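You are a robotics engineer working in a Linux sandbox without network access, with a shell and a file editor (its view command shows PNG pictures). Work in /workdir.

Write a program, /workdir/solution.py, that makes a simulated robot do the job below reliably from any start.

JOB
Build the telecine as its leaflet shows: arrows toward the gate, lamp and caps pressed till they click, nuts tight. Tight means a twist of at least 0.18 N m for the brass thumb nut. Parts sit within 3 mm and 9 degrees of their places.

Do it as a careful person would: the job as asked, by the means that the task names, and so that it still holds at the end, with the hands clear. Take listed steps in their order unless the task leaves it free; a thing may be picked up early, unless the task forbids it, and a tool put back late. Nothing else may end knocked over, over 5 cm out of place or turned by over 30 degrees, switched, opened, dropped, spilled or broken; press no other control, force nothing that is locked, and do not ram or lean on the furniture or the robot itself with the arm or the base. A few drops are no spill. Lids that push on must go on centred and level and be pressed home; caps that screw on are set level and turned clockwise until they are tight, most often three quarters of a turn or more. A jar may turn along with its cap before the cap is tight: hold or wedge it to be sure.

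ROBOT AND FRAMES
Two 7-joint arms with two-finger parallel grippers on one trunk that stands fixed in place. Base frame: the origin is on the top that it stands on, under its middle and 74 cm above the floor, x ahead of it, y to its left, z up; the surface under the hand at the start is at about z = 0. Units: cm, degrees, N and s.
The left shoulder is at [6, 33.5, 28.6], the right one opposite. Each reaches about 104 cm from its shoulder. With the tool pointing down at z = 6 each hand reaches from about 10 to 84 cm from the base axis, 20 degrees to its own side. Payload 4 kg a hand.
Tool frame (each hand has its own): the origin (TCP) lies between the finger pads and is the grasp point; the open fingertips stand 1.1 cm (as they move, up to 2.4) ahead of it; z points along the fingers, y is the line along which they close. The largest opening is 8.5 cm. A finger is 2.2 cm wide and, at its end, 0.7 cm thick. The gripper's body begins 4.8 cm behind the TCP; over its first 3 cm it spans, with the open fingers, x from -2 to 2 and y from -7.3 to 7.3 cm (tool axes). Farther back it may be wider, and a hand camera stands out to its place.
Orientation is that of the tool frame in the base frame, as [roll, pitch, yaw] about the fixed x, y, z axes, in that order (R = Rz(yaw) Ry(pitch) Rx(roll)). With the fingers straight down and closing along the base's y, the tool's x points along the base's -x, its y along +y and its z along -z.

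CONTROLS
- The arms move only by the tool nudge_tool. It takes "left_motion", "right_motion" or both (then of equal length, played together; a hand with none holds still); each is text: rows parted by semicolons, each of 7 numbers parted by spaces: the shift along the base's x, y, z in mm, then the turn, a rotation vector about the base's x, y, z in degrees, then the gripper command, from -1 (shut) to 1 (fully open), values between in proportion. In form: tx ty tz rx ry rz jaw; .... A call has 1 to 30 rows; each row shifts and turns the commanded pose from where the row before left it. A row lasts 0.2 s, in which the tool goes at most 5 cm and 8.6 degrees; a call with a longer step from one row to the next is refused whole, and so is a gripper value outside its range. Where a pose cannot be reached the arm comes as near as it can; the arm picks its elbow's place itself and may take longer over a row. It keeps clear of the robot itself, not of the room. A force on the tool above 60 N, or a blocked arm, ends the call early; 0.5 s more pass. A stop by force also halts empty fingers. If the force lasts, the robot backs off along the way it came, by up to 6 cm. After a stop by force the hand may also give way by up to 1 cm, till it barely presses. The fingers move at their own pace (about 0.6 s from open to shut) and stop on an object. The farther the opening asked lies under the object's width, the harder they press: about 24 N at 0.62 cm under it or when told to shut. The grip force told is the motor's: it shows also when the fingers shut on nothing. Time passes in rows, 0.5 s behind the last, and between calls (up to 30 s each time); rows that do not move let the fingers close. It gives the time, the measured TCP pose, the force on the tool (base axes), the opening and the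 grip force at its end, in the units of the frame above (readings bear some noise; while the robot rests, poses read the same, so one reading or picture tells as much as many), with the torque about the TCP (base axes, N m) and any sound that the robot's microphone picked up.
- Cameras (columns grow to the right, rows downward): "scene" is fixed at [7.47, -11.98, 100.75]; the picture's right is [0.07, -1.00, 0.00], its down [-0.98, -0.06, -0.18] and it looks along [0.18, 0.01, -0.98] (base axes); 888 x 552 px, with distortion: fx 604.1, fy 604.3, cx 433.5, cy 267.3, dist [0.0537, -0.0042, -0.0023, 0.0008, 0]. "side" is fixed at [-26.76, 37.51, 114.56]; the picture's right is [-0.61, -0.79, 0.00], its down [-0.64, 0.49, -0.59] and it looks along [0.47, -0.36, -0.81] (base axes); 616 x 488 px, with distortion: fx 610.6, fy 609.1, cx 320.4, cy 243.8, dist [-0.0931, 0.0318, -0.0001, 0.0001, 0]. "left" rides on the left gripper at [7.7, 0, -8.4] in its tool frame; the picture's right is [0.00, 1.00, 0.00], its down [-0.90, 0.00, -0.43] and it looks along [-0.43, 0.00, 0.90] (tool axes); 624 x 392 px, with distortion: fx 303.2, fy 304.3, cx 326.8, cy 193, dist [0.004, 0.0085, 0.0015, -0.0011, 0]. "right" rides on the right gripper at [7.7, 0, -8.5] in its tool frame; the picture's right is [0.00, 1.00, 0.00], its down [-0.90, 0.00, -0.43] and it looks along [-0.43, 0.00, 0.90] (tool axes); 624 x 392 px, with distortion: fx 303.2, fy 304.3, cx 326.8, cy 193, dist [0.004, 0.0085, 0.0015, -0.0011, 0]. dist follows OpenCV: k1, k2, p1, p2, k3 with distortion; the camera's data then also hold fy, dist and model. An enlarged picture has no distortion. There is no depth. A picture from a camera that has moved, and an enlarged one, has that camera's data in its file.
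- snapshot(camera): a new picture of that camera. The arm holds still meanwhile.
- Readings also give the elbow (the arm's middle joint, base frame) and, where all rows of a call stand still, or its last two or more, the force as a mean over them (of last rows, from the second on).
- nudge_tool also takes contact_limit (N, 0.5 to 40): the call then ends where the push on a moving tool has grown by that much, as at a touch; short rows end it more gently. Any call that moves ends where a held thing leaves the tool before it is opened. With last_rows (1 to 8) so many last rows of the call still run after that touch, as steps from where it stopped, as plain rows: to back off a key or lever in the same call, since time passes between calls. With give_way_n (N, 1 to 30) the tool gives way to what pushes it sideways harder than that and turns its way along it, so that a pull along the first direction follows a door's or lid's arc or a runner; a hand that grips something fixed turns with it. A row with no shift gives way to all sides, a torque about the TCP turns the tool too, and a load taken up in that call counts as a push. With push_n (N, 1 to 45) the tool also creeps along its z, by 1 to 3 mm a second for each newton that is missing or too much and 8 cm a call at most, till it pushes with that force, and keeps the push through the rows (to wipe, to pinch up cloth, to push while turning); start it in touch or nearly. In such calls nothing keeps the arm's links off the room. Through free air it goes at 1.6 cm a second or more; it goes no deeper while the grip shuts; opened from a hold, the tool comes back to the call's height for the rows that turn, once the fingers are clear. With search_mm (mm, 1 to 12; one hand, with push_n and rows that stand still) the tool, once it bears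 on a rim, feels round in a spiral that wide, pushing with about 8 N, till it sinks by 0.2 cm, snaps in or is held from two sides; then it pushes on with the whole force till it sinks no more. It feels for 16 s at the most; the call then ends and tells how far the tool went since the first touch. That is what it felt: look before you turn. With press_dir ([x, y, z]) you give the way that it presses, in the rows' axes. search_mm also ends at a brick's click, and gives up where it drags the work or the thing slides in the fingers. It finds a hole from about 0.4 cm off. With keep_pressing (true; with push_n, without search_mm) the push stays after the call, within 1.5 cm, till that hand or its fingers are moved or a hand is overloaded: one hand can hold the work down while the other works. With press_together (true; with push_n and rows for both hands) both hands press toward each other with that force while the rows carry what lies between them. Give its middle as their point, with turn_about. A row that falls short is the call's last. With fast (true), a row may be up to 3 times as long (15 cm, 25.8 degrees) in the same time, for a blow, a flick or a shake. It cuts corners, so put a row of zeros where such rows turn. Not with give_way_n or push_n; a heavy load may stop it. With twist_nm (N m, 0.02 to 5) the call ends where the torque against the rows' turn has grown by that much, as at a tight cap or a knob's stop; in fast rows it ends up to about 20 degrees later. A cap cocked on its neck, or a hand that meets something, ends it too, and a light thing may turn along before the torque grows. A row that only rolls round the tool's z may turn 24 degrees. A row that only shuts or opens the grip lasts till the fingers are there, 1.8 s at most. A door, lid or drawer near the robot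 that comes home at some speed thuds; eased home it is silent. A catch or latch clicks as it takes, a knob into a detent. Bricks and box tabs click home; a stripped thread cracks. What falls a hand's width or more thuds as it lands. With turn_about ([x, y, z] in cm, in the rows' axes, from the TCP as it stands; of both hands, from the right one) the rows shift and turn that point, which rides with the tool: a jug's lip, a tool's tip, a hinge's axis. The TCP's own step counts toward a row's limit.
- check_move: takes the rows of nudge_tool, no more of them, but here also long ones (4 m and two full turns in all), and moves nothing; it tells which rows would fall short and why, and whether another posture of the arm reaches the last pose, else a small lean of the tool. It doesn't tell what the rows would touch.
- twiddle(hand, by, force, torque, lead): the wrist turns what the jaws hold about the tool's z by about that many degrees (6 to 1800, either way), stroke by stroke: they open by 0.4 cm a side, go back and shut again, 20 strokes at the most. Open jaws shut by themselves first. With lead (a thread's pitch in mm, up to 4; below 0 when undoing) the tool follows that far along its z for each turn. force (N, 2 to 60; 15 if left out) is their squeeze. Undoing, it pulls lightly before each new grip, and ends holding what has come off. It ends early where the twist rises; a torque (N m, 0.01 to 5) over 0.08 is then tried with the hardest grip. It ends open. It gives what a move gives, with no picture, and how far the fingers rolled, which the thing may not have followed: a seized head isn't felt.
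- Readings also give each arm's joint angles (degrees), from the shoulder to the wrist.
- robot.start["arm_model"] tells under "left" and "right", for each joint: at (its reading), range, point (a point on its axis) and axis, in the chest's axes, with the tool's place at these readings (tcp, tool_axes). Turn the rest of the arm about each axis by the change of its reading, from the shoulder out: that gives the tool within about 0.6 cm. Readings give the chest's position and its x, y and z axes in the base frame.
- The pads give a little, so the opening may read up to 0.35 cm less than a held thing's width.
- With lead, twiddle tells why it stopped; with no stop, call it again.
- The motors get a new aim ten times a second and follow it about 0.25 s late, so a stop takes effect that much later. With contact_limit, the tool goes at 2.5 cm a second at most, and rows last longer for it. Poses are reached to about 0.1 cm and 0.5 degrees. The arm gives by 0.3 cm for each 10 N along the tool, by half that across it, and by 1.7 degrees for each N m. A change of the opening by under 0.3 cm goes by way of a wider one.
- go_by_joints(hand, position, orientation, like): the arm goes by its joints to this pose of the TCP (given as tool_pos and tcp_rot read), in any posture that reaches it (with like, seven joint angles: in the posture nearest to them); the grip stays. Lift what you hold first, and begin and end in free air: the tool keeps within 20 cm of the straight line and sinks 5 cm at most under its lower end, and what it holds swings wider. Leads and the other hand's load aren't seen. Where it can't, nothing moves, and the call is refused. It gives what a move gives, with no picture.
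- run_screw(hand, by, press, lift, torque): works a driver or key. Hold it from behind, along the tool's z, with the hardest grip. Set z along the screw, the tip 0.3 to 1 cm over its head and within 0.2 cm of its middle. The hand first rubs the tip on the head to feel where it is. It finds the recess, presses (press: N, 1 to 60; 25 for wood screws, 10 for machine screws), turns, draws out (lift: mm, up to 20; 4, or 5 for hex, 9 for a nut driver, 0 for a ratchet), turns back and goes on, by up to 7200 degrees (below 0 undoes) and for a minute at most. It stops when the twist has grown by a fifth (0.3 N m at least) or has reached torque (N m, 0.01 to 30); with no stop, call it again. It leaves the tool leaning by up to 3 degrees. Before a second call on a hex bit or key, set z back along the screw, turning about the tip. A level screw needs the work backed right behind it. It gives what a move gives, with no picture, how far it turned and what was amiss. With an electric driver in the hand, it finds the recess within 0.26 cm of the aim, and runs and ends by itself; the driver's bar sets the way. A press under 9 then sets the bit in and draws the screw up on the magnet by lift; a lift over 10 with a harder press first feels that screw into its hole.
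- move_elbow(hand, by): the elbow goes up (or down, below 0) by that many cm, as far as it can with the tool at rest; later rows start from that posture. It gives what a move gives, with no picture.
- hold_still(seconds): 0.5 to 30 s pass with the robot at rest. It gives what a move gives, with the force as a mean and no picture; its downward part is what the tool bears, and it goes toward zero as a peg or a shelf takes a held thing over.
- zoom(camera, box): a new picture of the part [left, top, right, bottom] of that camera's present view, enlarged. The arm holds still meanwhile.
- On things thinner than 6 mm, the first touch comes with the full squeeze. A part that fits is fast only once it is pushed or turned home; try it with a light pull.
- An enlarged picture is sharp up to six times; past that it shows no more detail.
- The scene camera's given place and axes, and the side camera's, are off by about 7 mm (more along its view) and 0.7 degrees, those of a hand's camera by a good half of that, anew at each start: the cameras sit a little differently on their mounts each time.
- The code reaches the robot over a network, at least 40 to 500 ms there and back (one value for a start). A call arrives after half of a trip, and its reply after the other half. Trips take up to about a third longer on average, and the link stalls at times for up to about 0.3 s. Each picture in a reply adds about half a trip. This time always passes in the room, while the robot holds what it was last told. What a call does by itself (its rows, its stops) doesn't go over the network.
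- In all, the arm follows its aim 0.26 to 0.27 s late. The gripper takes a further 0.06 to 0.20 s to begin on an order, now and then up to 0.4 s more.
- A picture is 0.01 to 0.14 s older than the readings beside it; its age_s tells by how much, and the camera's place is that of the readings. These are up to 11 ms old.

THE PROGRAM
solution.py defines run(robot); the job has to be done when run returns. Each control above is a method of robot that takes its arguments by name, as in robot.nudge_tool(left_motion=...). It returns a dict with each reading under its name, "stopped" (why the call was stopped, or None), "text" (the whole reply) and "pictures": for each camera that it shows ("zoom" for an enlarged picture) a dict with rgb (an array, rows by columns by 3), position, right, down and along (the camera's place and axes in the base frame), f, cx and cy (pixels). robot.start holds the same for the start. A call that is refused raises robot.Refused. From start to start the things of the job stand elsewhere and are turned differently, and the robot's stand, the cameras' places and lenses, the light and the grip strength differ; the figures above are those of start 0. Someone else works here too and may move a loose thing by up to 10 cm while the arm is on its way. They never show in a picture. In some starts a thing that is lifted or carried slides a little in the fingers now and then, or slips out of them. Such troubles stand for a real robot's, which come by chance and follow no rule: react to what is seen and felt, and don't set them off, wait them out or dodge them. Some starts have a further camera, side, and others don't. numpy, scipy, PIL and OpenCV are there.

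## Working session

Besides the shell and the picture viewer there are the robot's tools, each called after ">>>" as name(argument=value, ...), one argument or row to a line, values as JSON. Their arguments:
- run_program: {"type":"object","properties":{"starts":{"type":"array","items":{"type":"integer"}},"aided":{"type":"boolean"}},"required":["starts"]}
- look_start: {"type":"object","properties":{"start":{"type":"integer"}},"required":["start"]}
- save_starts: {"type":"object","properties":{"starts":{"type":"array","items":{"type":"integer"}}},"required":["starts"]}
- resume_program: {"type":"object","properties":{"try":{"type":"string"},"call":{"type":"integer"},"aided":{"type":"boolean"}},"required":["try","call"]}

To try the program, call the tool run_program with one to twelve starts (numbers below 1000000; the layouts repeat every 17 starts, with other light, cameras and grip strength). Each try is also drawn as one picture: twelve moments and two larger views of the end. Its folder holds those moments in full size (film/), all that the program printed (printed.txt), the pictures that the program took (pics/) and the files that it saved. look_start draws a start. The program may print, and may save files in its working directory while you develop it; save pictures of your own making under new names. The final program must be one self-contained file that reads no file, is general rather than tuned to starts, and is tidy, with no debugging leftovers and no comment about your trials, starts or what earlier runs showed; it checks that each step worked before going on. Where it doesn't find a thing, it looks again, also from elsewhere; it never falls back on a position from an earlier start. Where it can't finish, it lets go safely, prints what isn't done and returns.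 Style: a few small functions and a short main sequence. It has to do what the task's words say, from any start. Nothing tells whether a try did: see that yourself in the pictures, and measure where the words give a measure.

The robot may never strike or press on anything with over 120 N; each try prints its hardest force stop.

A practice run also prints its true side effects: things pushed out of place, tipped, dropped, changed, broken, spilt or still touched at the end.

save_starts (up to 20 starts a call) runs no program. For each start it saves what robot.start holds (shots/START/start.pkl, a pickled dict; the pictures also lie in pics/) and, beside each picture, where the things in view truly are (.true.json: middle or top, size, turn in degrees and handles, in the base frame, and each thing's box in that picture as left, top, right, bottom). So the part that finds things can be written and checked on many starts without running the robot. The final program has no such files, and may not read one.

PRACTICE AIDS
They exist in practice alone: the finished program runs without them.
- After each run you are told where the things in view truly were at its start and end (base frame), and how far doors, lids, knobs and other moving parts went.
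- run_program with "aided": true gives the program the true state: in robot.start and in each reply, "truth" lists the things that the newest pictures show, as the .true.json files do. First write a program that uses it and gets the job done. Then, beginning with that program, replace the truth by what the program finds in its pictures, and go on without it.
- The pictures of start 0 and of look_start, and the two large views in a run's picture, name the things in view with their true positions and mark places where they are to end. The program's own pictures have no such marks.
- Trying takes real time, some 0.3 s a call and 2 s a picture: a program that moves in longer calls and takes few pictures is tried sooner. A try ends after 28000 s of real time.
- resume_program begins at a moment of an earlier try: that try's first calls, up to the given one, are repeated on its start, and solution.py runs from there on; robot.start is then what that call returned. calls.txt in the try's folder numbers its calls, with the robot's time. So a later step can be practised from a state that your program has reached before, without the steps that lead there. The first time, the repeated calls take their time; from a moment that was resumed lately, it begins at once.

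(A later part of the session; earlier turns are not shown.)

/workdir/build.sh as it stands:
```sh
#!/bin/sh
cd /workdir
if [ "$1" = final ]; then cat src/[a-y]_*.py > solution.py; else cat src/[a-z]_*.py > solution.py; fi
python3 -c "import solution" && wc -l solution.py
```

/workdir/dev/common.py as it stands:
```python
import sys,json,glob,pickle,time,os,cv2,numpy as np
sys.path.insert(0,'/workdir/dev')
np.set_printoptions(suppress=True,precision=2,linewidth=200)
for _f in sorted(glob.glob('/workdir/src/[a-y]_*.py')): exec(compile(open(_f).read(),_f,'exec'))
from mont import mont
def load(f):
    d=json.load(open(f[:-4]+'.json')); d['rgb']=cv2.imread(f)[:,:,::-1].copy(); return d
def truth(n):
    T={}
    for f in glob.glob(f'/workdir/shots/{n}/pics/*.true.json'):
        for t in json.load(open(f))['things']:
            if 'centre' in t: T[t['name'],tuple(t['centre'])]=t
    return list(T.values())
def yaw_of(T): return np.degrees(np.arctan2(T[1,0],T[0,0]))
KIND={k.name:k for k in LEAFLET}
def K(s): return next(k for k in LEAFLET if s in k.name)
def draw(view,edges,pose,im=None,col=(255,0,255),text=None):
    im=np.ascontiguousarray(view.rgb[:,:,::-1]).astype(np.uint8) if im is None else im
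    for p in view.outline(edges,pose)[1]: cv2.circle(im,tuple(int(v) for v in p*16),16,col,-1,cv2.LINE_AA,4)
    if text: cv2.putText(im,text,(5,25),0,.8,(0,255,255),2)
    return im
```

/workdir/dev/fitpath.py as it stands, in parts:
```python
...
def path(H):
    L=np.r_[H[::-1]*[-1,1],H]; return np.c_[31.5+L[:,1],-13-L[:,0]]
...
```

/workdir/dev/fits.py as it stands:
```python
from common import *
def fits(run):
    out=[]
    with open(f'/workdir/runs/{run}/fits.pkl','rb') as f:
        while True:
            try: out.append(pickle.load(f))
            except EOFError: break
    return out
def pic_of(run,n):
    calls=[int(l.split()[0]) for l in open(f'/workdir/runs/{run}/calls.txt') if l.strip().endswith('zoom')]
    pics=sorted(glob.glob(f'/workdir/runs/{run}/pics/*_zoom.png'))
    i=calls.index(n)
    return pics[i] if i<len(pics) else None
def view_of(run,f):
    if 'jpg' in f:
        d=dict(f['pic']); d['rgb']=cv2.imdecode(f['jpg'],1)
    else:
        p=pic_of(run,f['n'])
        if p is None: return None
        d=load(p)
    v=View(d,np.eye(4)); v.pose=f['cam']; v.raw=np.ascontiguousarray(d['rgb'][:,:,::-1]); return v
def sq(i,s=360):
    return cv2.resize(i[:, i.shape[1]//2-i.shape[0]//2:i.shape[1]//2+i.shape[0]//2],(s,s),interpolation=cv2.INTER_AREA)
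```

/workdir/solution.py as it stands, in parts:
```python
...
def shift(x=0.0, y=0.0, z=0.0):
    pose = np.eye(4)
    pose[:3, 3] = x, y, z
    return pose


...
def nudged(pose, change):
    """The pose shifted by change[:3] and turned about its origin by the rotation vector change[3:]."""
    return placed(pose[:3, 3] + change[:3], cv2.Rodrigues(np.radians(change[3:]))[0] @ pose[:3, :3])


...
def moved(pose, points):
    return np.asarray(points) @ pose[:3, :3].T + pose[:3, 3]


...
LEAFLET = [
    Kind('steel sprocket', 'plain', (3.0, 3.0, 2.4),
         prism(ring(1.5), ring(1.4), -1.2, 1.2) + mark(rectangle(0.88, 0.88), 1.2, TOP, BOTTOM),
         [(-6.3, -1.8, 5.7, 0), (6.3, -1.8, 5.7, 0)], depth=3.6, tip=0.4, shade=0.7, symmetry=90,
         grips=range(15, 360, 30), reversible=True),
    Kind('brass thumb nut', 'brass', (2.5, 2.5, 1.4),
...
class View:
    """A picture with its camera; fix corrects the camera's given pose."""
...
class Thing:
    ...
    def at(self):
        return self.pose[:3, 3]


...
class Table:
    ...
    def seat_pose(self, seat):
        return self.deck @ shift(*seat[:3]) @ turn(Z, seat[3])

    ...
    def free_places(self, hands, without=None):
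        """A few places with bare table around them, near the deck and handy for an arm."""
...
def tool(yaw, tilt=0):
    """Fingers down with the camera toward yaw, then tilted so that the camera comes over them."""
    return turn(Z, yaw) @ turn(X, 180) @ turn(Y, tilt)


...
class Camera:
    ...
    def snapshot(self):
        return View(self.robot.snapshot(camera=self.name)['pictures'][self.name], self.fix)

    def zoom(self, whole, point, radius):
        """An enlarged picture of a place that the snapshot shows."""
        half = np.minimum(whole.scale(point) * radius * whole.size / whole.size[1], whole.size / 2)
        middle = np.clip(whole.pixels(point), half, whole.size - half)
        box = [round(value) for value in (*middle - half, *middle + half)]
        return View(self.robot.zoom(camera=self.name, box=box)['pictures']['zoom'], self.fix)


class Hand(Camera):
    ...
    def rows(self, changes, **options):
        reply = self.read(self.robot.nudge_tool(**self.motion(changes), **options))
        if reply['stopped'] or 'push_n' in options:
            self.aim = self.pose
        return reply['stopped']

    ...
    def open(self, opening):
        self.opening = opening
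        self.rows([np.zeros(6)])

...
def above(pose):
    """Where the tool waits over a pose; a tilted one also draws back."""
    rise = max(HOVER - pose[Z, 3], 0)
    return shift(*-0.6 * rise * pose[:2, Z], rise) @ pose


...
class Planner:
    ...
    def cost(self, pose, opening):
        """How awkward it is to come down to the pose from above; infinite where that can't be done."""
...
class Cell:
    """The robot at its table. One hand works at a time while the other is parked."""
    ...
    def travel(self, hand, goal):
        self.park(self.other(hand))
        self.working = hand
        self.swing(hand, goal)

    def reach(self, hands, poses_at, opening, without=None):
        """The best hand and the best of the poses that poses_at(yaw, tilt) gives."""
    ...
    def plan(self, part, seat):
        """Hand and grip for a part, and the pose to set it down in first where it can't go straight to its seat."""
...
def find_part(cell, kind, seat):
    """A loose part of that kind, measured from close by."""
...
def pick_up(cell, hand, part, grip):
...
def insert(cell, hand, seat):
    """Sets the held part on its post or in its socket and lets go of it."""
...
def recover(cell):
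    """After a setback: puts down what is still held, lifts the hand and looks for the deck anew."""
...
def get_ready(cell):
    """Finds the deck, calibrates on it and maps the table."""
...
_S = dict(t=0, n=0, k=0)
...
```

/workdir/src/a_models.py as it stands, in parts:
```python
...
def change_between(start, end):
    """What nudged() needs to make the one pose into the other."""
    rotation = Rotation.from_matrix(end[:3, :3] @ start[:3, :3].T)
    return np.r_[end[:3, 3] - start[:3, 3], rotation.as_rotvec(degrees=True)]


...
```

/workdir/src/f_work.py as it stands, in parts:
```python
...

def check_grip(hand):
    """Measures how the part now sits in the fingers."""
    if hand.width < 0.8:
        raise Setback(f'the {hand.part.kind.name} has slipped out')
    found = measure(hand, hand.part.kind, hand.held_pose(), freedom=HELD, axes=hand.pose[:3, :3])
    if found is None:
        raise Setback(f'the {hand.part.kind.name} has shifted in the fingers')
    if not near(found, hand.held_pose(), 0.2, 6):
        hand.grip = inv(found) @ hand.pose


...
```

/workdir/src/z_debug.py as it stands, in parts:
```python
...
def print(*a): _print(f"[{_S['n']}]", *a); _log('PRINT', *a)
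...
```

```bash
cd /workdir; cat > dev/lg.sh <<'E'
#!/bin/sh
# lg.sh run from to
awk -v a=$2 -v b=$3 '{n=substr($1,2)+0; if(n>=a&&n<=b)print}' /workdir/runs/$1/log.txt | grep -v "${4:-things\|settle}" | sed 's/  */ /g; s/\[-\?1[78][0-9]\.[0-9], /[/' | cut -c1-${5:-230}
E
chmod +x dev/lg.sh; dev/lg.sh 013_start3 24 60; echo; dev/lg.sh 013_start9 34 66
```

```text
[24 60] fit identify steel sprocket 0.81 [18.98 1.05 1.2 ] y79.9 t0.0 up 1
[24 60] fit identify black roller cap 0.38 [18.4 0.43 0.8 ] y6.8 t0.0 up 1
[24 60] fit identify white guide roller 0.32 [18.77 0.58 1.2 ] y6.2 t0.0 up 1
[24 60] PLAN steel sprocket right [18.98 1.05 2.73] y34.9 t0.0 -> None
[25 65] . r swing/swing [19.0, 1.06, 14.96] [-0.1, 34.8] F [-0.3, 0.1, 0.3] w 5.0 0.0 q[ 67. 20. -2. 115. 1. 45. -35.]
[27 66] . r pick_up/open [19.0, 1.06, 14.95] [-0.1, 34.7] F [0.9, 0.5, -0.1] w 4.12 0.0 
[29 66] fit pick_up steel sprocket 0.73 [18.97 1.07 1.2 ] y80.2 t0.0 up 1 d [-0.01 0.02 0. 0. 0. 0.3 ]
[30 72] . r pick_up/move [18.93, 0.96, 2.78] [0.1, 35.2] F [0.0, -0.4, -0.6] w 4.12 0.1 
[31 73] . r pick_up/open [18.94, 0.98, 2.81] [0.0, 35.2] F [-0.6, 0.8, 0.3] w 3.1 34.6 
[32 75] . r pick_up/move [18.91, 1.01, 14.99] [-0.1, 35.2] F [-0.1, 0.6, 0.4] w 0.0 19.8 
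[32 75] PRINT Trying again: the right hand cannot set the steel sprocket down as it holds it.
[33 76] . r recover/move [18.92, 1.01, 14.95] [0.0, 35.2] F [0.0, 0.2, 0.2] w 0.0 20.0 q[ 67. 20. -3. 115. 2. 45. -35.] stopped in row 1 (right hand): the held thing left the tool; the commanded pose is now the measured one
[34 76] . r recover/move [18.91, 1.0, 15.04] [0.0, 35.2] F [0.5, -0.6, 0.6] w 0.0 20.1 
[36 78] . r swing/swing [20.3, 6.47, 14.97] [0.1, 29.9] F [-0.3, 0.6, 0.3] w 0.0 19.3 q[ 69. 26. -2. 105. 1. 49. -41.]
[38 79] . r inspect/open [20.3, 6.45, 14.98] [0.0, 29.9] F [0.0, -0.2, 0.3] w 5.03 0.0 
[40 79] fit identify steel sprocket 0.80 [20.38 6.4 1.2 ] y15.6 t0.0 up 1
[40 79] fit identify black roller cap 0.39 [21.34 6.54 0.8 ] y7.5 t0.0 up 1
[40 79] fit identify white guide roller 0.39 [20.47 5.75 1.2 ] y-0.5 t0.0 up 1
[40 79] PLAN steel sprocket right [20.38 6.4 2.73] y60.6 t0.0 -> None
[41 83] . r swing/swing [20.38, 6.38, 14.98] [0.0, 60.6] F [0.2, 0.4, -0.2] w 5.08 0.0 q[ 69. 26. -1. 105. 1. 49. -10.]
[43 84] . r pick_up/open [20.39, 6.38, 14.98] [0.0, 60.5] F [0.8, -0.1, -0.2] w 4.08 0.1 
[45 84] fit pick_up steel sprocket 0.80 [20.39 6.4 1.2 ] y15.5 t0.0 up 1 d [ 0. -0. 0. 0. 0. -0.17]
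[46 90] . r pick_up/move [20.41, 6.35, 2.74] [0.0, 60.5] F [-0.3, 0.5, -0.7] w 4.06 0.1 
[47 91] . r pick_up/open [20.4, 6.36, 2.76] [0.0, 60.5] F [0.1, -0.8, -0.7] w 3.09 35.2 
[48 92] . r pick_up/move [20.4, 6.32, 15.09] [0.1, 60.5] F [-0.3, -0.2, -0.3] w 3.09 34.4 
[49 96] . r swing/swing [37.75, -22.88, 15.01] [0.0, 43.7] F [-0.6, 0.2, -0.6] w 0.01 23.1 q[ 19. 16. 2. 121. -0. 43. 26.] stopped (right hand): the held thing left the tool; the commanded pose is now the measured one
[51 96] deck 1 [ 36.11 -16.57 0. ] y88.6 t0.0 0.68 
[51 96] PRINT Trying again: the steel sprocket has slipped out.
[52 96] . r recover/move [37.74, -22.87, 15.0] [0.0, 43.7] F [-0.3, -0.8, 0.2] w 0.01 23.9 
[53 97] . r recover/move [37.74, -22.86, 15.0] [0.0, 43.7] F [-0.4, 0.5, 0.3] w 0.01 23.3 
[55 101] . r swing/swing [18.84, 1.43, 14.99] [0.2, 89.8] F [0.0, -0.8, 0.0] w 0.01 23.7 q[ 69. 20. -1. 115. 1. 45. 20.]
[57 102] . r inspect/open [18.83, 1.43, 14.99] [0.1, 90.1] F [-0.4, -0.6, 0.2] w 4.95 0.1 
[59 102] fit identify steel sprocket 0.80 [18.84 1.48 1.2 ] y77.6 t0.0 up 1
[59 102] fit identify black roller cap 0.38 [18.1 1.07 0.8 ] y9.0 t0.0 up 1
[59 102] fit identify white guide roller 0.27 [18.52 1.43 1.2 ] y7.5 t0.0 up 1
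[59 102] PLAN steel sprocket right [18.84 1.48 2.73] y32.6 t0.0 -> None
[60 107] . r swing/swing [18.84, 1.46, 14.99] [0.1, 32.7] F [0.3, 0.2, -0.3] w 4.95 0.0 q[ 69. 20. 0. 115. -0. 45. -36.]

[34 84] . r swing/swing [18.76, -0.5, 20.01] [0.1, 158.3] F [0.8, 0.1, 0.7] w 8.52 0.1 q[ 66. 13. -3. 113. 1. 54. 89.]
[35 84] deck 1 [18.71 -0.81 0. ] y-81.8 t0.0 0.28 
[35 84] deck 1 [18.71 -0.81 0. ] y-81.8 t0.0 0.28 
[35 84] deck 1 [18.52 -0.52 0. ] y-82.4 t0.0 0.34 
[35 84] deck 1 [18.52 -0.52 0. ] y-82.4 t0.0 0.34 
[35 84] deck 1 [18.52 -0.52 0. ] y-82.4 t0.0 0.34 
[35 84] deck 1 [18.85 -1.01 0. ] y-83.2 t0.0 0.33 
[35 84] deck 1 [19.18 -0.16 0. ] y-83.2 t0.0 0.34 
[35 84] deck 5 [18.73 -0.61 0. ] y-82.8 t0.0 0.80 [-0.33 -0.49 0.62 -0.11 0.05 -0.36]
[36 98] . r swing/swing [22.13, 18.29, 14.97] [0.0, -51.4] F [0.0, 0.1, -0.3] w 8.52 0.0 q[ 73. 39. 1. 81. -1. 61. -123.]
[38 99] . r pick_up/open [22.14, 18.29, 14.99] [0.0, -51.4] F [-0.5, 0.7, -0.8] w 4.14 0.1 
[40 99] fit pick_up steel sprocket 0.82 [22.1 18.2 1.2] y23.8 t0.0 up 1 d [-0. -0.12 0. 0. 0. 0.11]
[41 104] . r pick_up/move [22.17, 18.23, 2.64] [0.0, -51.4] F [0.4, 1.1, 0.3] w 4.14 0.1 
[42 105] . r pick_up/open [22.16, 18.25, 2.75] [0.0, -51.4] F [0.0, -0.1, 0.1] w 3.08 30.2 
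[43 107] . r pick_up/move [22.23, 18.15, 15.15] [0.0, -51.4] F [0.2, 0.4, -1.3] w 3.08 30.0 
[44 112] . r swing/swing [16.08, 5.37, 14.99] [0.0, 22.0] F [-0.1, 0.1, 0.5] w 0.0 17.3 q[ 75. 23. 0. 110. -0. 47. -53.] stopped (right hand): the held thing left the tool; the commanded pose is now the measured one
[46 112] deck 1 [18.77 -0.58 0. ] y-82.8 t0.0 0.85 
[46 112] PRINT Trying again: the steel sprocket has slipped out.
[47 113] . r recover/move [16.08, 5.36, 14.99] [0.0, 21.9] F [-0.5, -0.8, -0.7] w 0.0 17.4 
[48 113] . r recover/move [16.08, 5.37, 14.99] [0.0, 21.9] F [-0.4, 0.1, -0.3] w 0.0 17.3 
[50 116] . r swing/swing [20.54, 19.23, 14.99] [0.2, 15.2] F [-0.1, -0.1, 0.6] w 0.0 17.5 q[ 74. 40. 0. 79. -0. 62. -59.]
[52 117] . r inspect/open [20.54, 19.23, 15.0] [0.0, 15.2] F [-0.5, 0.1, 1.0] w 4.96 0.0 
[54 117] fit identify steel sprocket 0.80 [20.42 19.18 1.2 ] y64.2 t0.0 up 1
[54 117] fit identify black roller cap 0.39 [19.54 20.01 0.8 ] y7.6 t0.0 up 1
[54 117] fit identify white guide roller 0.28 [19.84 19.73 1.2 ] y6.3 t0.0 up 1
[54 117] PLAN steel sprocket right [20.42 19.18 2.73] y-10.8 t0.0 -> None
[55 120] . r swing/swing [20.46, 19.14, 14.98] [0.0, -10.6] F [0.7, -0.5, 0.1] w 4.96 0.0 q[ 75. 39. 0. 80. -0. 61. -85.]
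[57 121] . r pick_up/open [20.46, 19.15, 14.98] [0.0, -10.6] F [0.0, -0.5, 0.5] w 4.06 0.0 
[59 121] fit pick_up steel sprocket 0.83 [20.41 19.19 1.2 ] y63.6 t0.0 up 1 d [-0.01 0.01 0. 0. 0. -0.61]
[60 127] . r pick_up/move [20.51, 19.15, 2.65] [0.0, -11.4] F [-1.2, -0.1, 0.7] w 4.06 0.1 
[61 128] . r pick_up/open [20.51, 19.17, 2.67] [0.0, -11.4] F [-0.2, -0.5, 0.0] w 3.12 29.4 
[62 130] . r pick_up/move [20.55, 19.11, 14.97] [0.0, -11.5] F [0.6, -0.1, -0.2] w 0.01 19.8 q[ 75. 39. 1. 80. -1. 61. -85.] stopped in row 5 (right hand): the held thing left the tool; the commanded pose is now the measured one
[62 130] PRINT Trying again: the right hand cannot set the steel sprocket down as it holds it.
[63 131] . r recover/move [20.54, 19.11, 14.95] [0.0, -11.4] F [-0.2, -0.4, -0.4] w 0.01 19.6 
[64 132] . r recover/move [20.54, 19.11, 14.96] [0.0, -11.5] F [-0.7, 0.2, -0.5] w 0.01 19.5 
[66 134] . r swing/swing [38.22, 4.76, 15.05] [0.2, -44.7] F [0.2, 0.1, -0.4] w 0.01 20.1 q[ 50. 34. 1. 90. -1. 56. -93.]
```

```bash
cd /workdir && dev/lg.sh 013_start9 355 376 "settle" 330
```

```text
[356 807] . l inspect/open [33.43, -2.18, 15.01] [-0.2, -149.8] F [-0.4, -0.2, -0.6] w 4.99 0.1 
[357 807] things pla(42,39,6.0) pla(46,15,2.9) ora(14,-23,4.3) pla(30,-33,1.9) ora(33,-9,4.1) blu(33,-3,2.8) pla(36,-20,2.0) pla(44,6,2.5)
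[358 807] fit identify blue lamp block 0.94 [32.67 -2.71 1.6 ] y-150.8 t0.0 up 1
[358 807] PLAN blue lamp block left [32.67 -2.71 3.49] y-60.8 t0.0 -> None
[359 813] . l swing/swing [32.68, -2.72, 14.98] [-0.1, -61.1] F [1.0, 0.2, 0.2] w 4.99 0.1 q[ 53. 28. -0. 100. -0. 51. 8.]
[361 814] . l pick_up/open [32.67, -2.72, 14.97] [-0.1, -60.6] F [-0.1, 0.5, -0.3] w 4.5 0.0 
[363 814] fit pick_up blue lamp block 0.76 [32.72 -2.68 1.6 ] y-151.7 t0.0 up 1 d [ 0.05 0.03 0. 0. 0. -0.88]
[364 820] . l pick_up/move [32.58, -2.64, 3.59] [-0.1, -61.6] F [0.4, 0.8, -0.1] w 4.5 0.1 
[365 820] . l pick_up/open [32.57, -2.64, 3.58] [-0.1, -61.6] F [-1.1, -0.8, 0.2] w 3.4 30.1 
[366 822] . l pick_up/move [32.71, -2.66, 15.01] [-0.1, -61.6] F [-0.1, 0.3, -0.5] w 0.0 24.1 
[367 823] . l swing/swing [32.71, -2.67, 14.97] [-0.1, -61.6] F [0.5, 0.0, 1.1] w 0.0 24.8 q[ 52. 28. -2. 100. 1. 51. 8.] stopped (left hand): the held thing left the tool; the commanded pose is now the measured one
[367 823] PRINT Trying again: the left arm did not arrive.
[368 824] . l recover/move [32.71, -2.67, 14.98] [-0.1, -61.6] F [-0.1, 1.3, -0.3] w 0.0 24.3 
[369 824] . l recover/move [32.71, -2.67, 14.98] [-0.1, -61.6] F [-0.5, 0.2, 0.3] w 0.0 24.5 
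[370 824] things pla(42,39,6.0) ora(33,-9,4.0) ora(14,-23,4.3) blu(33,-4,3.8) pla(46,15,2.5) pla(44,6,2.5) pla(36,-20,1.8) pla(30,-33,1.9)
[371 826] . l swing/swing [32.64, -4.32, 15.01] [-0.1, -60.3] F [-0.4, 0.2, 0.3] w 0.0 23.9 q[53. 30. -1. 98. 1. 52. 6.]
[373 827] . l inspect/open [32.64, -4.33, 15.0] [-0.2, -60.0] F [-0.4, -0.1, -0.5] w 5.05 0.2 
[374 827] things pla(42,39,6.0) ora(14,-23,4.3) pla(36,-20,1.8) pla(30,-33,1.9) ora(33,-9,4.1) blu(33,-4,3.6) pla(44,6,2.8) pla(46,15,2.8)
[375 827] fit identify blue lamp block 0.56 [32.42 -4.35 1.6 ] y-122.6 t0.0 up 1
[375 827] fit identify blue lamp block 0.61 [32.47 -4.19 1.2 ] y53.5 t0.0 up 0
[375 827] fit identify blue lamp block 0.90 [32.5 -4.36 1.7 ] y-78.1 t-90.0 up 0
[375 827] fit identify blue lamp block 0.63 [32.5 -4.21 1.2 ] y-127.0 t-0.0 up 0
[375 827] fit identify blue lamp block 0.89 [32.5 -4.35 1.7 ] y128.4 t90.0 up 0
[375 827] fit identify blue lamp block 0.83 [32.43 -4.35 1.6 ] y57.5 t0.0 up -1
[375 827] PRINT Trying again: no hand can take the blue lamp block.
[376 831] . l recover/move [32.64, -4.33, 15.0] [-0.2, -60.0] F [0.8, -0.9, -1.0] w 5.05 0.2 
```

```bash
cd /workdir/dev && cat > t_slide.py <<'E'
from fits import *
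import collections
E=collections.defaultdict(list)
for d in sorted(glob.glob(f'/workdir/runs/{sys.argv[1]}_*')):
    r=os.path.basename(d)
    for f in fits(r):
        T=[t for t in (f.get('truth') or []) if t['name']==f['kind'] and 'centre' in t]
        if not T or f['who']=='identify': continue
        t=min(T,key=lambda t:norm(t['centre']-f['poses'][0][:3,3])); c=np.array(t['centre'])
        A=f['k'].get('axes',np.eye(3)); e0=(c-f['poses'][0][:3,3])@A; e1=(f['pose'][:3,3]-c)@A; ch=change_between(f['poses'][0],f['pose'])
        E[f['who'],f['kind']].append(np.r_[e0,e1,ch[3:]@A,f['share']])
        if norm(e0)>.22 or norm(e1)>.22 or norm(ch[3:])>5 and f['who']=='check_grip': print(r,f['n'],f['who'],f['kind'],'true-pred',e0,'fit-true',e1,ch[3:]@A,round(f['share'],2))
print(t)
for k in sorted(E): print(k[0][:5],k[1][:8],len(E[k]),'mean',np.median(E[k],0)[3:],'minshare %.2f'%np.min(E[k],0)[-1])
E
python3 t_slide.py 013
```

```text
013_start10 37 check_grip steel sprocket true-pred [0.01 0.05 0.3 ] fit-true [ 0.27 -0.03 -0.29] [ 0.15  4.12 -0.63] 0.81
013_start10 40 check_grip steel sprocket true-pred [-0.35  0.02  0.24] fit-true [ 0.08 -0.02 -0.14] [ 0.15 -4.79 -0.3 ] 0.83
013_start10 258 is_seated red film gate true-pred [0.01 0.05 0.  ] fit-true [ 0.01 -0.89 -0.  ] [0.   0.   0.34] 0.67
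013_start10 277 check_grip green lens block true-pred [ 0.04 -0.03  0.15] fit-true [ 0.14  0.05 -0.19] [ 0.01 -1.6   0.17] 0.92
013_start10 470 check_grip black roller cap true-pred [-0.16 -0.01 -0.17] fit-true [-0.01  0.03  0.14] [-0.18 -3.59 -0.32] 0.89
013_start12 282 check_grip red film gate true-pred [ 0.04 -0.02 -0.08] fit-true [0.05 0.05 0.02] [-0.21 -6.05  0.09] 0.77
013_start12 285 check_grip red film gate true-pred [-0.06 -0.02  0.05] fit-true [ 0.13  0.01 -0.12] [ 0.08  6.94 -0.37] 0.89
013_start14 197 check_grip brass thumb nut true-pred [ 0.01 -0.04  0.34] fit-true [ 0.38  0.02 -0.38] [ 0.06 -1.14 -0.03] 0.91
013_start14 200 check_grip brass thumb nut true-pred [-0.4   0.01  0.37] fit-true [ 0.39  0.05 -0.35] [ 0.04  0.99 -0.08] 0.92
013_start14 277 is_seated red film gate true-pred [0.03 0.01 0.  ] fit-true [-0.07 -0.38 -0.  ] [0.   0.   0.31] 0.7
013_start15 294 is_seated red film gate true-pred [0.06 0.1  0.  ] fit-true [-0.15 -0.73 -0.  ] [ 0.    0.   -0.22] 1.58
013_start15 357 check_grip blue lamp block true-pred [0.05 0.05 0.4 ] fit-true [-0.02 -0.05 -0.37] [ -0.01 -11.68  -0.01] 0.63
013_start15 360 check_grip blue lamp block true-pred [-0.   -0.06  0.3 ] fit-true [ 0.17  0.06 -0.23] [ 0.08 10.21 -0.08] 0.76
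013_start2 224 check_grip red film gate true-pred [ 0.01 -0.01 -0.01] fit-true [ 0.22  0.05 -0.04] [ 0.1  -8.78 -0.07] 0.87
013_start2 227 check_grip red film gate true-pred [-0.2  -0.04  0.03] fit-true [ 0.01  0.01 -0.07] [ 0.23  9.66 -0.43] 0.93
013_start3 142 pick_up steel sprocket true-pred [  4.39 -34.82   4.2 ] fit-true [-5.1  35.76 -4.2 ] [0.  0.  4.1] 0.28
013_start3 228 pick_up steel sprocket true-pred [  4.4  -34.82   4.2 ] fit-true [-4.75 35.76 -4.2 ] [-0.    0.    0.41] 0.28
013_start3 269 pick_up steel sprocket true-pred [  4.63 -34.73   4.2 ] fit-true [-4.98 35.65 -4.2 ] [-0.   -0.    2.12] 0.28
013_start3 310 pick_up steel sprocket true-pred [  4.41 -34.82   4.2 ] fit-true [-4.87 35.79 -4.2 ] [ 0.    0.   -0.99] 0.28
013_start3 345 pick_up steel sprocket true-pred [  4.63 -34.71   4.2 ] fit-true [-5.04 35.72 -4.2 ] [-0. -0.  1.] 0.35
013_start3 387 pick_up steel sprocket true-pred [  4.34 -35.09   4.2 ] fit-true [-4.26 36.23 -4.2 ] [ 0.   -0.    9.44] 0.36
013_start3 423 pick_up steel sprocket true-pred [  4.61 -34.73   4.2 ] fit-true [-4.97 35.77 -4.2 ] [-0.   -0.   -1.14] 0.31
013_start4 256 check_grip red film gate true-pred [-0.04 -0.04  0.01] fit-true [ 0.19  0.05 -0.07] [-0.23 -8.44  0.14] 0.86
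013_start4 259 check_grip red film gate true-pred [-0.15  0.02  0.1 ] fit-true [ 0.13 -0.03 -0.17] [-0.04  9.14 -0.32] 0.9
013_start4 269 is_seated red film gate true-pred [ 0.01 -0.05  0.  ] fit-true [-0.05  0.7  -0.  ] [ 0.    0.   -0.03] 0.59
013_start4 332 check_grip green lens block true-pred [-0.12  0.03  0.23] fit-true [ 0.12 -0.06 -0.18] [-0.12 -1.3  -0.52] 0.82
013_start4 335 check_grip green lens block true-pred [-0.09  0.02  0.23] fit-true [ 0.11 -0.05 -0.23] [-0.3  -2.03 -0.44] 0.89
013_start7 282 check_grip red film gate true-pred [-0.04  0.02 -0.01] fit-true [ 0.17 -0.19  0.01] [ 0.19 -6.07  0.01] 0.87
013_start8 71 pick_up steel sprocket true-pred [-0.05 -0.21  0.  ] fit-true [ 0.09  0.2  -0.  ] [ 0.    0.   -0.12] 0.88
013_start8 228 check_grip red film gate true-pred [0.21 0.08 0.01] fit-true [-0.05 -0.15 -0.06] [ 0.21 -6.43  0.6 ] 0.86
013_start8 239 is_seated red film gate true-pred [-0.07 -0.06  0.  ] fit-true [ 0.07  1.1  -0.  ] [0.   0.   0.22] 0.77
013_start8 391 pick_up black roller cap true-pred [-0.13 -0.16 -0.  ] fit-true [0.13 0.18 0.  ] [0.   0.   0.18] 0.74
013_start8 399 check_grip black roller cap true-pred [-0.28 -0.    0.04] fit-true [ 0.2  -0.02 -0.03] [-0.05  5.17  0.05] 0.76
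013_start8 402 check_grip black roller cap true-pred [-0.28  0.04  0.02] fit-true [ 0.19 -0.09 -0.04] [-0.04 -3.25 -0.1 ] 0.77
013_start8 423 is_seated black roller cap true-pred [-0.07 -0.14  0.  ] fit-true [0.16 0.22 0.  ] [ 0.    0.   -0.28] 0.65
013_start8 434 pick_up black roller cap true-pred [-0.15 -0.19 -0.  ] fit-true [0.15 0.17 0.  ] [0.   0.   0.14] 0.91
013_start8 460 is_seated black roller cap true-pred [-0.11 -0.15  0.1 ] fit-true [ 0.11  0.18 -0.1 ] [0.   0.   0.61] 0.72
013_start9 105 pick_up steel sprocket true-pred [-0.07 -0.    0.1 ] fit-true [-0.16 -0.54 -0.1 ] [-0.   -0.   -0.27] 0.55
013_start9 296 check_grip red film gate true-pred [ 0.13 -0.06 -0.13] fit-true [-0.2  -0.01  0.13] [-0.04  1.07 -0.29] 0.84
013_start9 299 check_grip red film gate true-pred [ 0.08  0.04 -0.02] fit-true [-0.   -0.02 -0.01] [ 0.18 -6.05  0.42] 0.87
013_start9 311 is_seated red film gate true-pred [ 0.03 -0.05  0.  ] fit-true [-0.18  1.12 -0.  ] [0.   0.   0.53] 0.76
{'name': 'blue lamp block', 'centre': [32.7, -2.8, 1.6], 'size': [3.4, 2.4, 3.2], 'yaw': 28.0, 'tilt': 0, 'foot_top_z': [0.0, 3.2]}
check black ro 40 mean [ 0.05 -0.01  0.02 -0.    3.94 -0.04  0.88] minshare 0.76
check blue lam 20 mean [ 0.01  0.02 -0.01  0.03 -0.37 -0.1   0.83] minshare 0.63
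check brass th 44 mean [ 0.03 -0.03 -0.01  0.   -0.42  0.02  0.9 ] minshare 0.83
check green le 24 mean [ 0.02  0.01 -0.01  0.06 -0.2  -0.08  0.95] minshare 0.82
check orange c 40 mean [ 0.08  0.02 -0.04  0.01  0.78  0.    0.94] minshare 0.91
check red film 22 mean [ 0.06 -0.01 -0.03  0.03  0.9   0.08  0.87] minshare 0.77
check steel sp 46 mean [ 0.02  0.    0.03 -0.   -0.08 -0.02  0.91] minshare 0.81
check white gu 40 mean [0.02 0.01 0.02 0.   0.37 0.   0.87] minshare 0.82
is_se black ro 20 mean [ 0.07  0.04  0.    0.    0.   -0.04  0.73] minshare 0.64
is_se blue lam 10 mean [0.01 0.02 0.   0.   0.   0.02 0.67] minshare 0.54
is_se brass th 22 mean [0.01 0.01 0.   0.   0.   0.11 0.81] minshare 0.70
is_se green le 11 mean [0.04 0.01 0.   0.   0.   0.01 0.79] minshare 0.74
is_se orange c 20 mean [ 0.03 -0.01 -0.    0.    0.    0.08  0.77] minshare 0.73
is_se red film 11 mean [ 0.01  0.   -0.    0.    0.    0.13  0.7 ] minshare 0.59
is_se steel sp 23 mean [ 0.03 -0.01 -0.    0.    0.   -0.15  0.8 ] minshare 0.68
is_se white gu 20 mean [ 0.03  0.01 -0.    0.    0.    0.19  0.76] minshare 0.73
pick_ black ro 22 mean [0.08 0.02 0.   0.   0.   0.25 0.79] minshare 0.70
pick_ blue lam 11 mean [0.01 0.03 0.   0.   0.   0.27 0.81] minshare 0.67
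pick_ brass th 23 mean [ 0.05  0.05 -0.    0.    0.    0.01  0.75] minshare 0.67
pick_ green le 12 mean [ 0.    0.04  0.    0.    0.   -0.    0.97] minshare 0.85
pick_ orange c 21 mean [ 0.01 -0.02 -0.    0.    0.   -0.06  0.79] minshare 0.72
pick_ red film 11 mean [ 0.    0.05  0.    0.    0.   -0.22  0.78] minshare 0.69
pick_ steel sp 37 mean [-0.01  0.03 -0.    0.    0.    0.    0.82] minshare 0.28
pick_ white gu 21 mean [ 0.04  0.   -0.    0.    0.    0.26  0.74] minshare 0.68
```

```bash
cd /workdir/dev && python3 - <<'E'
from fits import *
for d in sorted(glob.glob(f'/workdir/runs/013_*')):
    r=os.path.basename(d); out=[]; last=None
    for f in fits(r):
        T=[t for t in (f.get('truth') or []) if t['name']==f['kind'] and 'centre' in t]
        if not T or f['who']=='identify': continue
        t=min(T,key=lambda t:norm(t['centre']-f['poses'][0][:3,3])); c=np.array(t['centre'])
        if f['who']=='pick_up': last=None
        if f['who']=='check_grip':
            cam=inv(f['cam']); A=f['k']['axes']
            if last is None: last=cam@f['poses'][0]
            pred=f['cam']@last
            e=(c-pred[:3,3])@A; tl=np.degrees(np.arccos(min(1,abs(pred[2,2]))))
            if norm(e)>.15 or abs(t['tilt']-tl)>2: out.append(f"{f['n']}{f['kind'][:4]}{e} t{t['tilt']}/{tl:.0f}")
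    print(r,*out)
E
grep -h "heard" ../runs/013_*/log.txt | sed 's/.*\] *\. . \([a-z_/]*\).*heard/\1/' | cut -c1-70 | sort | uniq -c | sort -rn | head -20; grep -h "stopped" ../runs/013_*/log.txt | sed 's/.*\] *\. . \([a-z_/]*\).*stopped/\1/; s/in row [0-9]*//; s/(.* hand)//' | cut -c1-110 | sort | uniq -c | sort -rn | head; grep -c "REFUSED\|CHECK" ../runs/013_*/log.txt | tr '\n' ' '
```

```text
013_start1 498blac[-0.16 -0.    0.04] t1/0
013_start10 37stee[0.01 0.05 0.3 ] t0/0 40stee[-0.06  0.03  0.31] t4/4 277gree[ 0.04 -0.03  0.15] t0/0 280gree[ 0.07 -0.01  0.15] t0/0 406blac[-0.14  0.03  0.05] t0/0 470blac[-0.14 -0.01 -0.15] t0/0
013_start12
013_start14 197bras[ 0.01 -0.04  0.34] t1/0 200bras[ 0.02 -0.06  0.29] t0/1
013_start15 123bras[-0.15 -0.01  0.06] t1/0 217bras[-0.17  0.02 -0.01] t1/0 220bras[-0.17  0.   -0.01] t1/0 357blue[0.05 0.05 0.4 ] t0/0 360blue[ 0.05 -0.07  0.35] t12/12
013_start2
013_start3
013_start4 332gree[-0.09  0.01  0.24] t0/0 335gree[-0.06  0.    0.23] t1/0
013_start5 186bras[-0.14 -0.06  0.03] t0/0 513blac[-0.16  0.04 -0.03] t0/0
013_start7 84stee[-0.07 -0.13  0.01] t0/0 467blac[-0.17 -0.   -0.03] t1/0 593whit[-0.17 -0.01  0.02] t0/0
013_start8 82stee[-0.19 -0.06 -0.03] t0/0 172bras[ 0.2   0.07 -0.03] t1/0 175bras[ 0.18  0.06 -0.01] t1/0 225red [-0.15  0.05 -0.03] t0/0 228red [-0.12  0.1   0.02] t1/1 369oran[-0.16  0.03  0.06] t1/0 372oran[-0.17  0.01 -0.02] t1/0 399blac[-0.28 -0.    0.04] t0/0 402blac[-0.31  0.03  0.1 ] t0/0 442blac[-0.17 -0.02 -0.03] t0/0 479whit[-0.18  0.04  0.02] t0/0 509whit[-0.17 -0.03 -0.09] t0/0
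013_start9 226bras[-0.14 -0.07 -0.06] t1/0 296red [ 0.13 -0.06 -0.13] t0/0 299red [ 0.12 -0.05 -0.1 ] t0/0
     15 press_home/push: snap
     11 insert/push: snap
      3 let_go/open: snap
      1 insert/push: snap stopped in row 4 (left hand): it sank and bears agai
     22 tighten/twiddle: the twist at the wrist rose to the torque asked for
     12 insert/push  : it sank and bears again, or is held from two sides; the commanded pose is now the measured one
      3 swing/swing : the held thing left the tool; the commanded pose is now the measured one
      1 recover/move  : the held thing left the tool; the commanded pose is now the measured one
      1 pick_up/move  : the held thing left the tool; the commanded pose is now the measured one
../runs/013_start1/log.txt:0 ../runs/013_start10/log.txt:0 ../runs/013_start12/log.txt:0 ../runs/013_start14/log.txt:0 ../runs/013_start15/log.txt:0 ../runs/013_start2/log.txt:0 ../runs/013_start3/log.txt:0 ../runs/013_start4/log.txt:0 ../runs/013_start5/log.txt:0 ../runs/013_start7/log.txt:0 ../runs/013_start8/log.txt:0 ../runs/013_start9/log.txt:0 
```

```bash
cd /workdir && cat > dev/x_drop.py <<'E'

def _pack(v):
    return dict(png=cv2.imencode('.png', v.raw['rgb'])[1], pic={k: x for k, x in v.raw.items() if k != 'rgb'}, cam=v.pose)
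_vi = View.__init__
def _vinit(s, picture, fix): _vi(s, picture, fix); s.raw = picture
View.__init__ = _vinit
def _deck_views(cell, hand, T):
    table, views = cell.table, []
    toward = np.degrees(np.arctan2(*(table.deck[:2, 3] - hand.shoulder[:2])[::-1]))
    planner = cell.planner(hand)
    for along, yaw in ((-7, -90), (7, -45), (-7, 0), (7, 45), (0, 90)):
        poses = [shift(*moved(table.deck, (along, 0, 20))) @ tool(toward + yaw + more, tilt) for tilt in (0, 30, -30) for more in (0, 20, -20)]
        for pose in islice((pose for pose in poses if planner.cost(pose, 8.5) < np.inf), 1):
            cell.travel(hand, pose); views.append(hand.snapshot()); T += _S['truth']
    return views
def _run(robot):
    rng = np.random.default_rng(int(abs(robot.start['left_tool_pos'][0]) * 1000))
    cell = Cell(robot); get_ready(cell); table = cell.table; lying = []
    for kind in LEAFLET:
        which = rng.integers(len(kind.seats))
        for i, seat in enumerate(kind.seats):
            try:
                table.things = [t for t in table.things if all(norm(t.at - p) > 3 for p in lying)]
                drop = i == len(kind.seats) - 1 and rng.random() < .85
                part = find_part(cell, kind, seat)
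                hand, grip, stop = cell.plan(part, seat)
                pick_up(cell, hand, part, grip)
                if not drop and stop is None:
                    insert(cell, hand, seat); table.seated.append((kind, seat)); continue
                if rng.random() < .6: at = moved(table.deck, (rng.uniform(-11, 11), rng.uniform(-7, 7), 15))
                else: at = np.r_[next(table.free_places([hand]))[:2], 15]
                _, pose = cell.reach([hand], lambda yaw, tilt: shift(*at) @ tool(yaw, tilt), 5)
                cell.travel(hand, pose)
                cell.scene.snapshot(); before = list(_S['truth']); hand.snapshot(); before += _S['truth']
                d = np.r_[rng.normal(0, 1, 2), 0, rng.normal(0, 2.5, 3)].clip(-4, 4)
                hand.opening = 8.5; hand.rows([d] * 2); hand.aim = hand.pose; hand.part = None
                robot.hold_still(seconds=4)
                T = []; views = _deck_views(cell, hand, T); cell.scene.snapshot(); T += _S['truth']
                C = [t for t in T if t['name'] == kind.name and 'centre' in t and all(norm(np.subtract(t['centre'], u['centre'])) > .8 for u in before if u['name'] == kind.name and 'centre' in u)
                     and all(norm(t['centre'] - table.seat_pose(s)[:3, 3]) > 1 for k, s in table.seated)]
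                if not C: print('lost', kind.name); continue
                t = C[0]; c = np.array(t['centre']); lying.append(c)
                print(kind.name[:7], 'd', round(norm(c[:2] - at[:2])), 'z', c[2], 'tilt', t['tilt'])
                close = []
                try:
                    p = c + np.r_[rng.normal(0, .4, 2), 0]
                    h, pose = cell.reach([hand], lambda yaw, tilt: above(shift(*p) @ tool(yaw, tilt)), 5)
                    for a in (0, 90, -90):
                        q = nudged(pose, np.r_[0, 0, 0, 0, 0, float(a)])
                        if cell.planner(h).cost(q, 5) < np.inf:
                            cell.travel(h, q); v = h.snapshot(); close.append((_pack(v), _pack(h.zoom(v, p, 3.8))))
                except Setback as e: pass
                with open('drops.pkl', 'ab') as f:
                    _pickle.dump(dict(kind=kind.name, truth=t, all=T, deck=table.deck, seated=[(k.name, s) for k, s in table.seated], views=list(map(_pack, views)), close=close), f)
            except Setback as e:
                print(e)
                try: recover(cell)
                except Setback: return
E
./build.sh && cat dev/x_drop.py >> solution.py && python3 -c "import solution"
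```

```text
1270 solution.py
```

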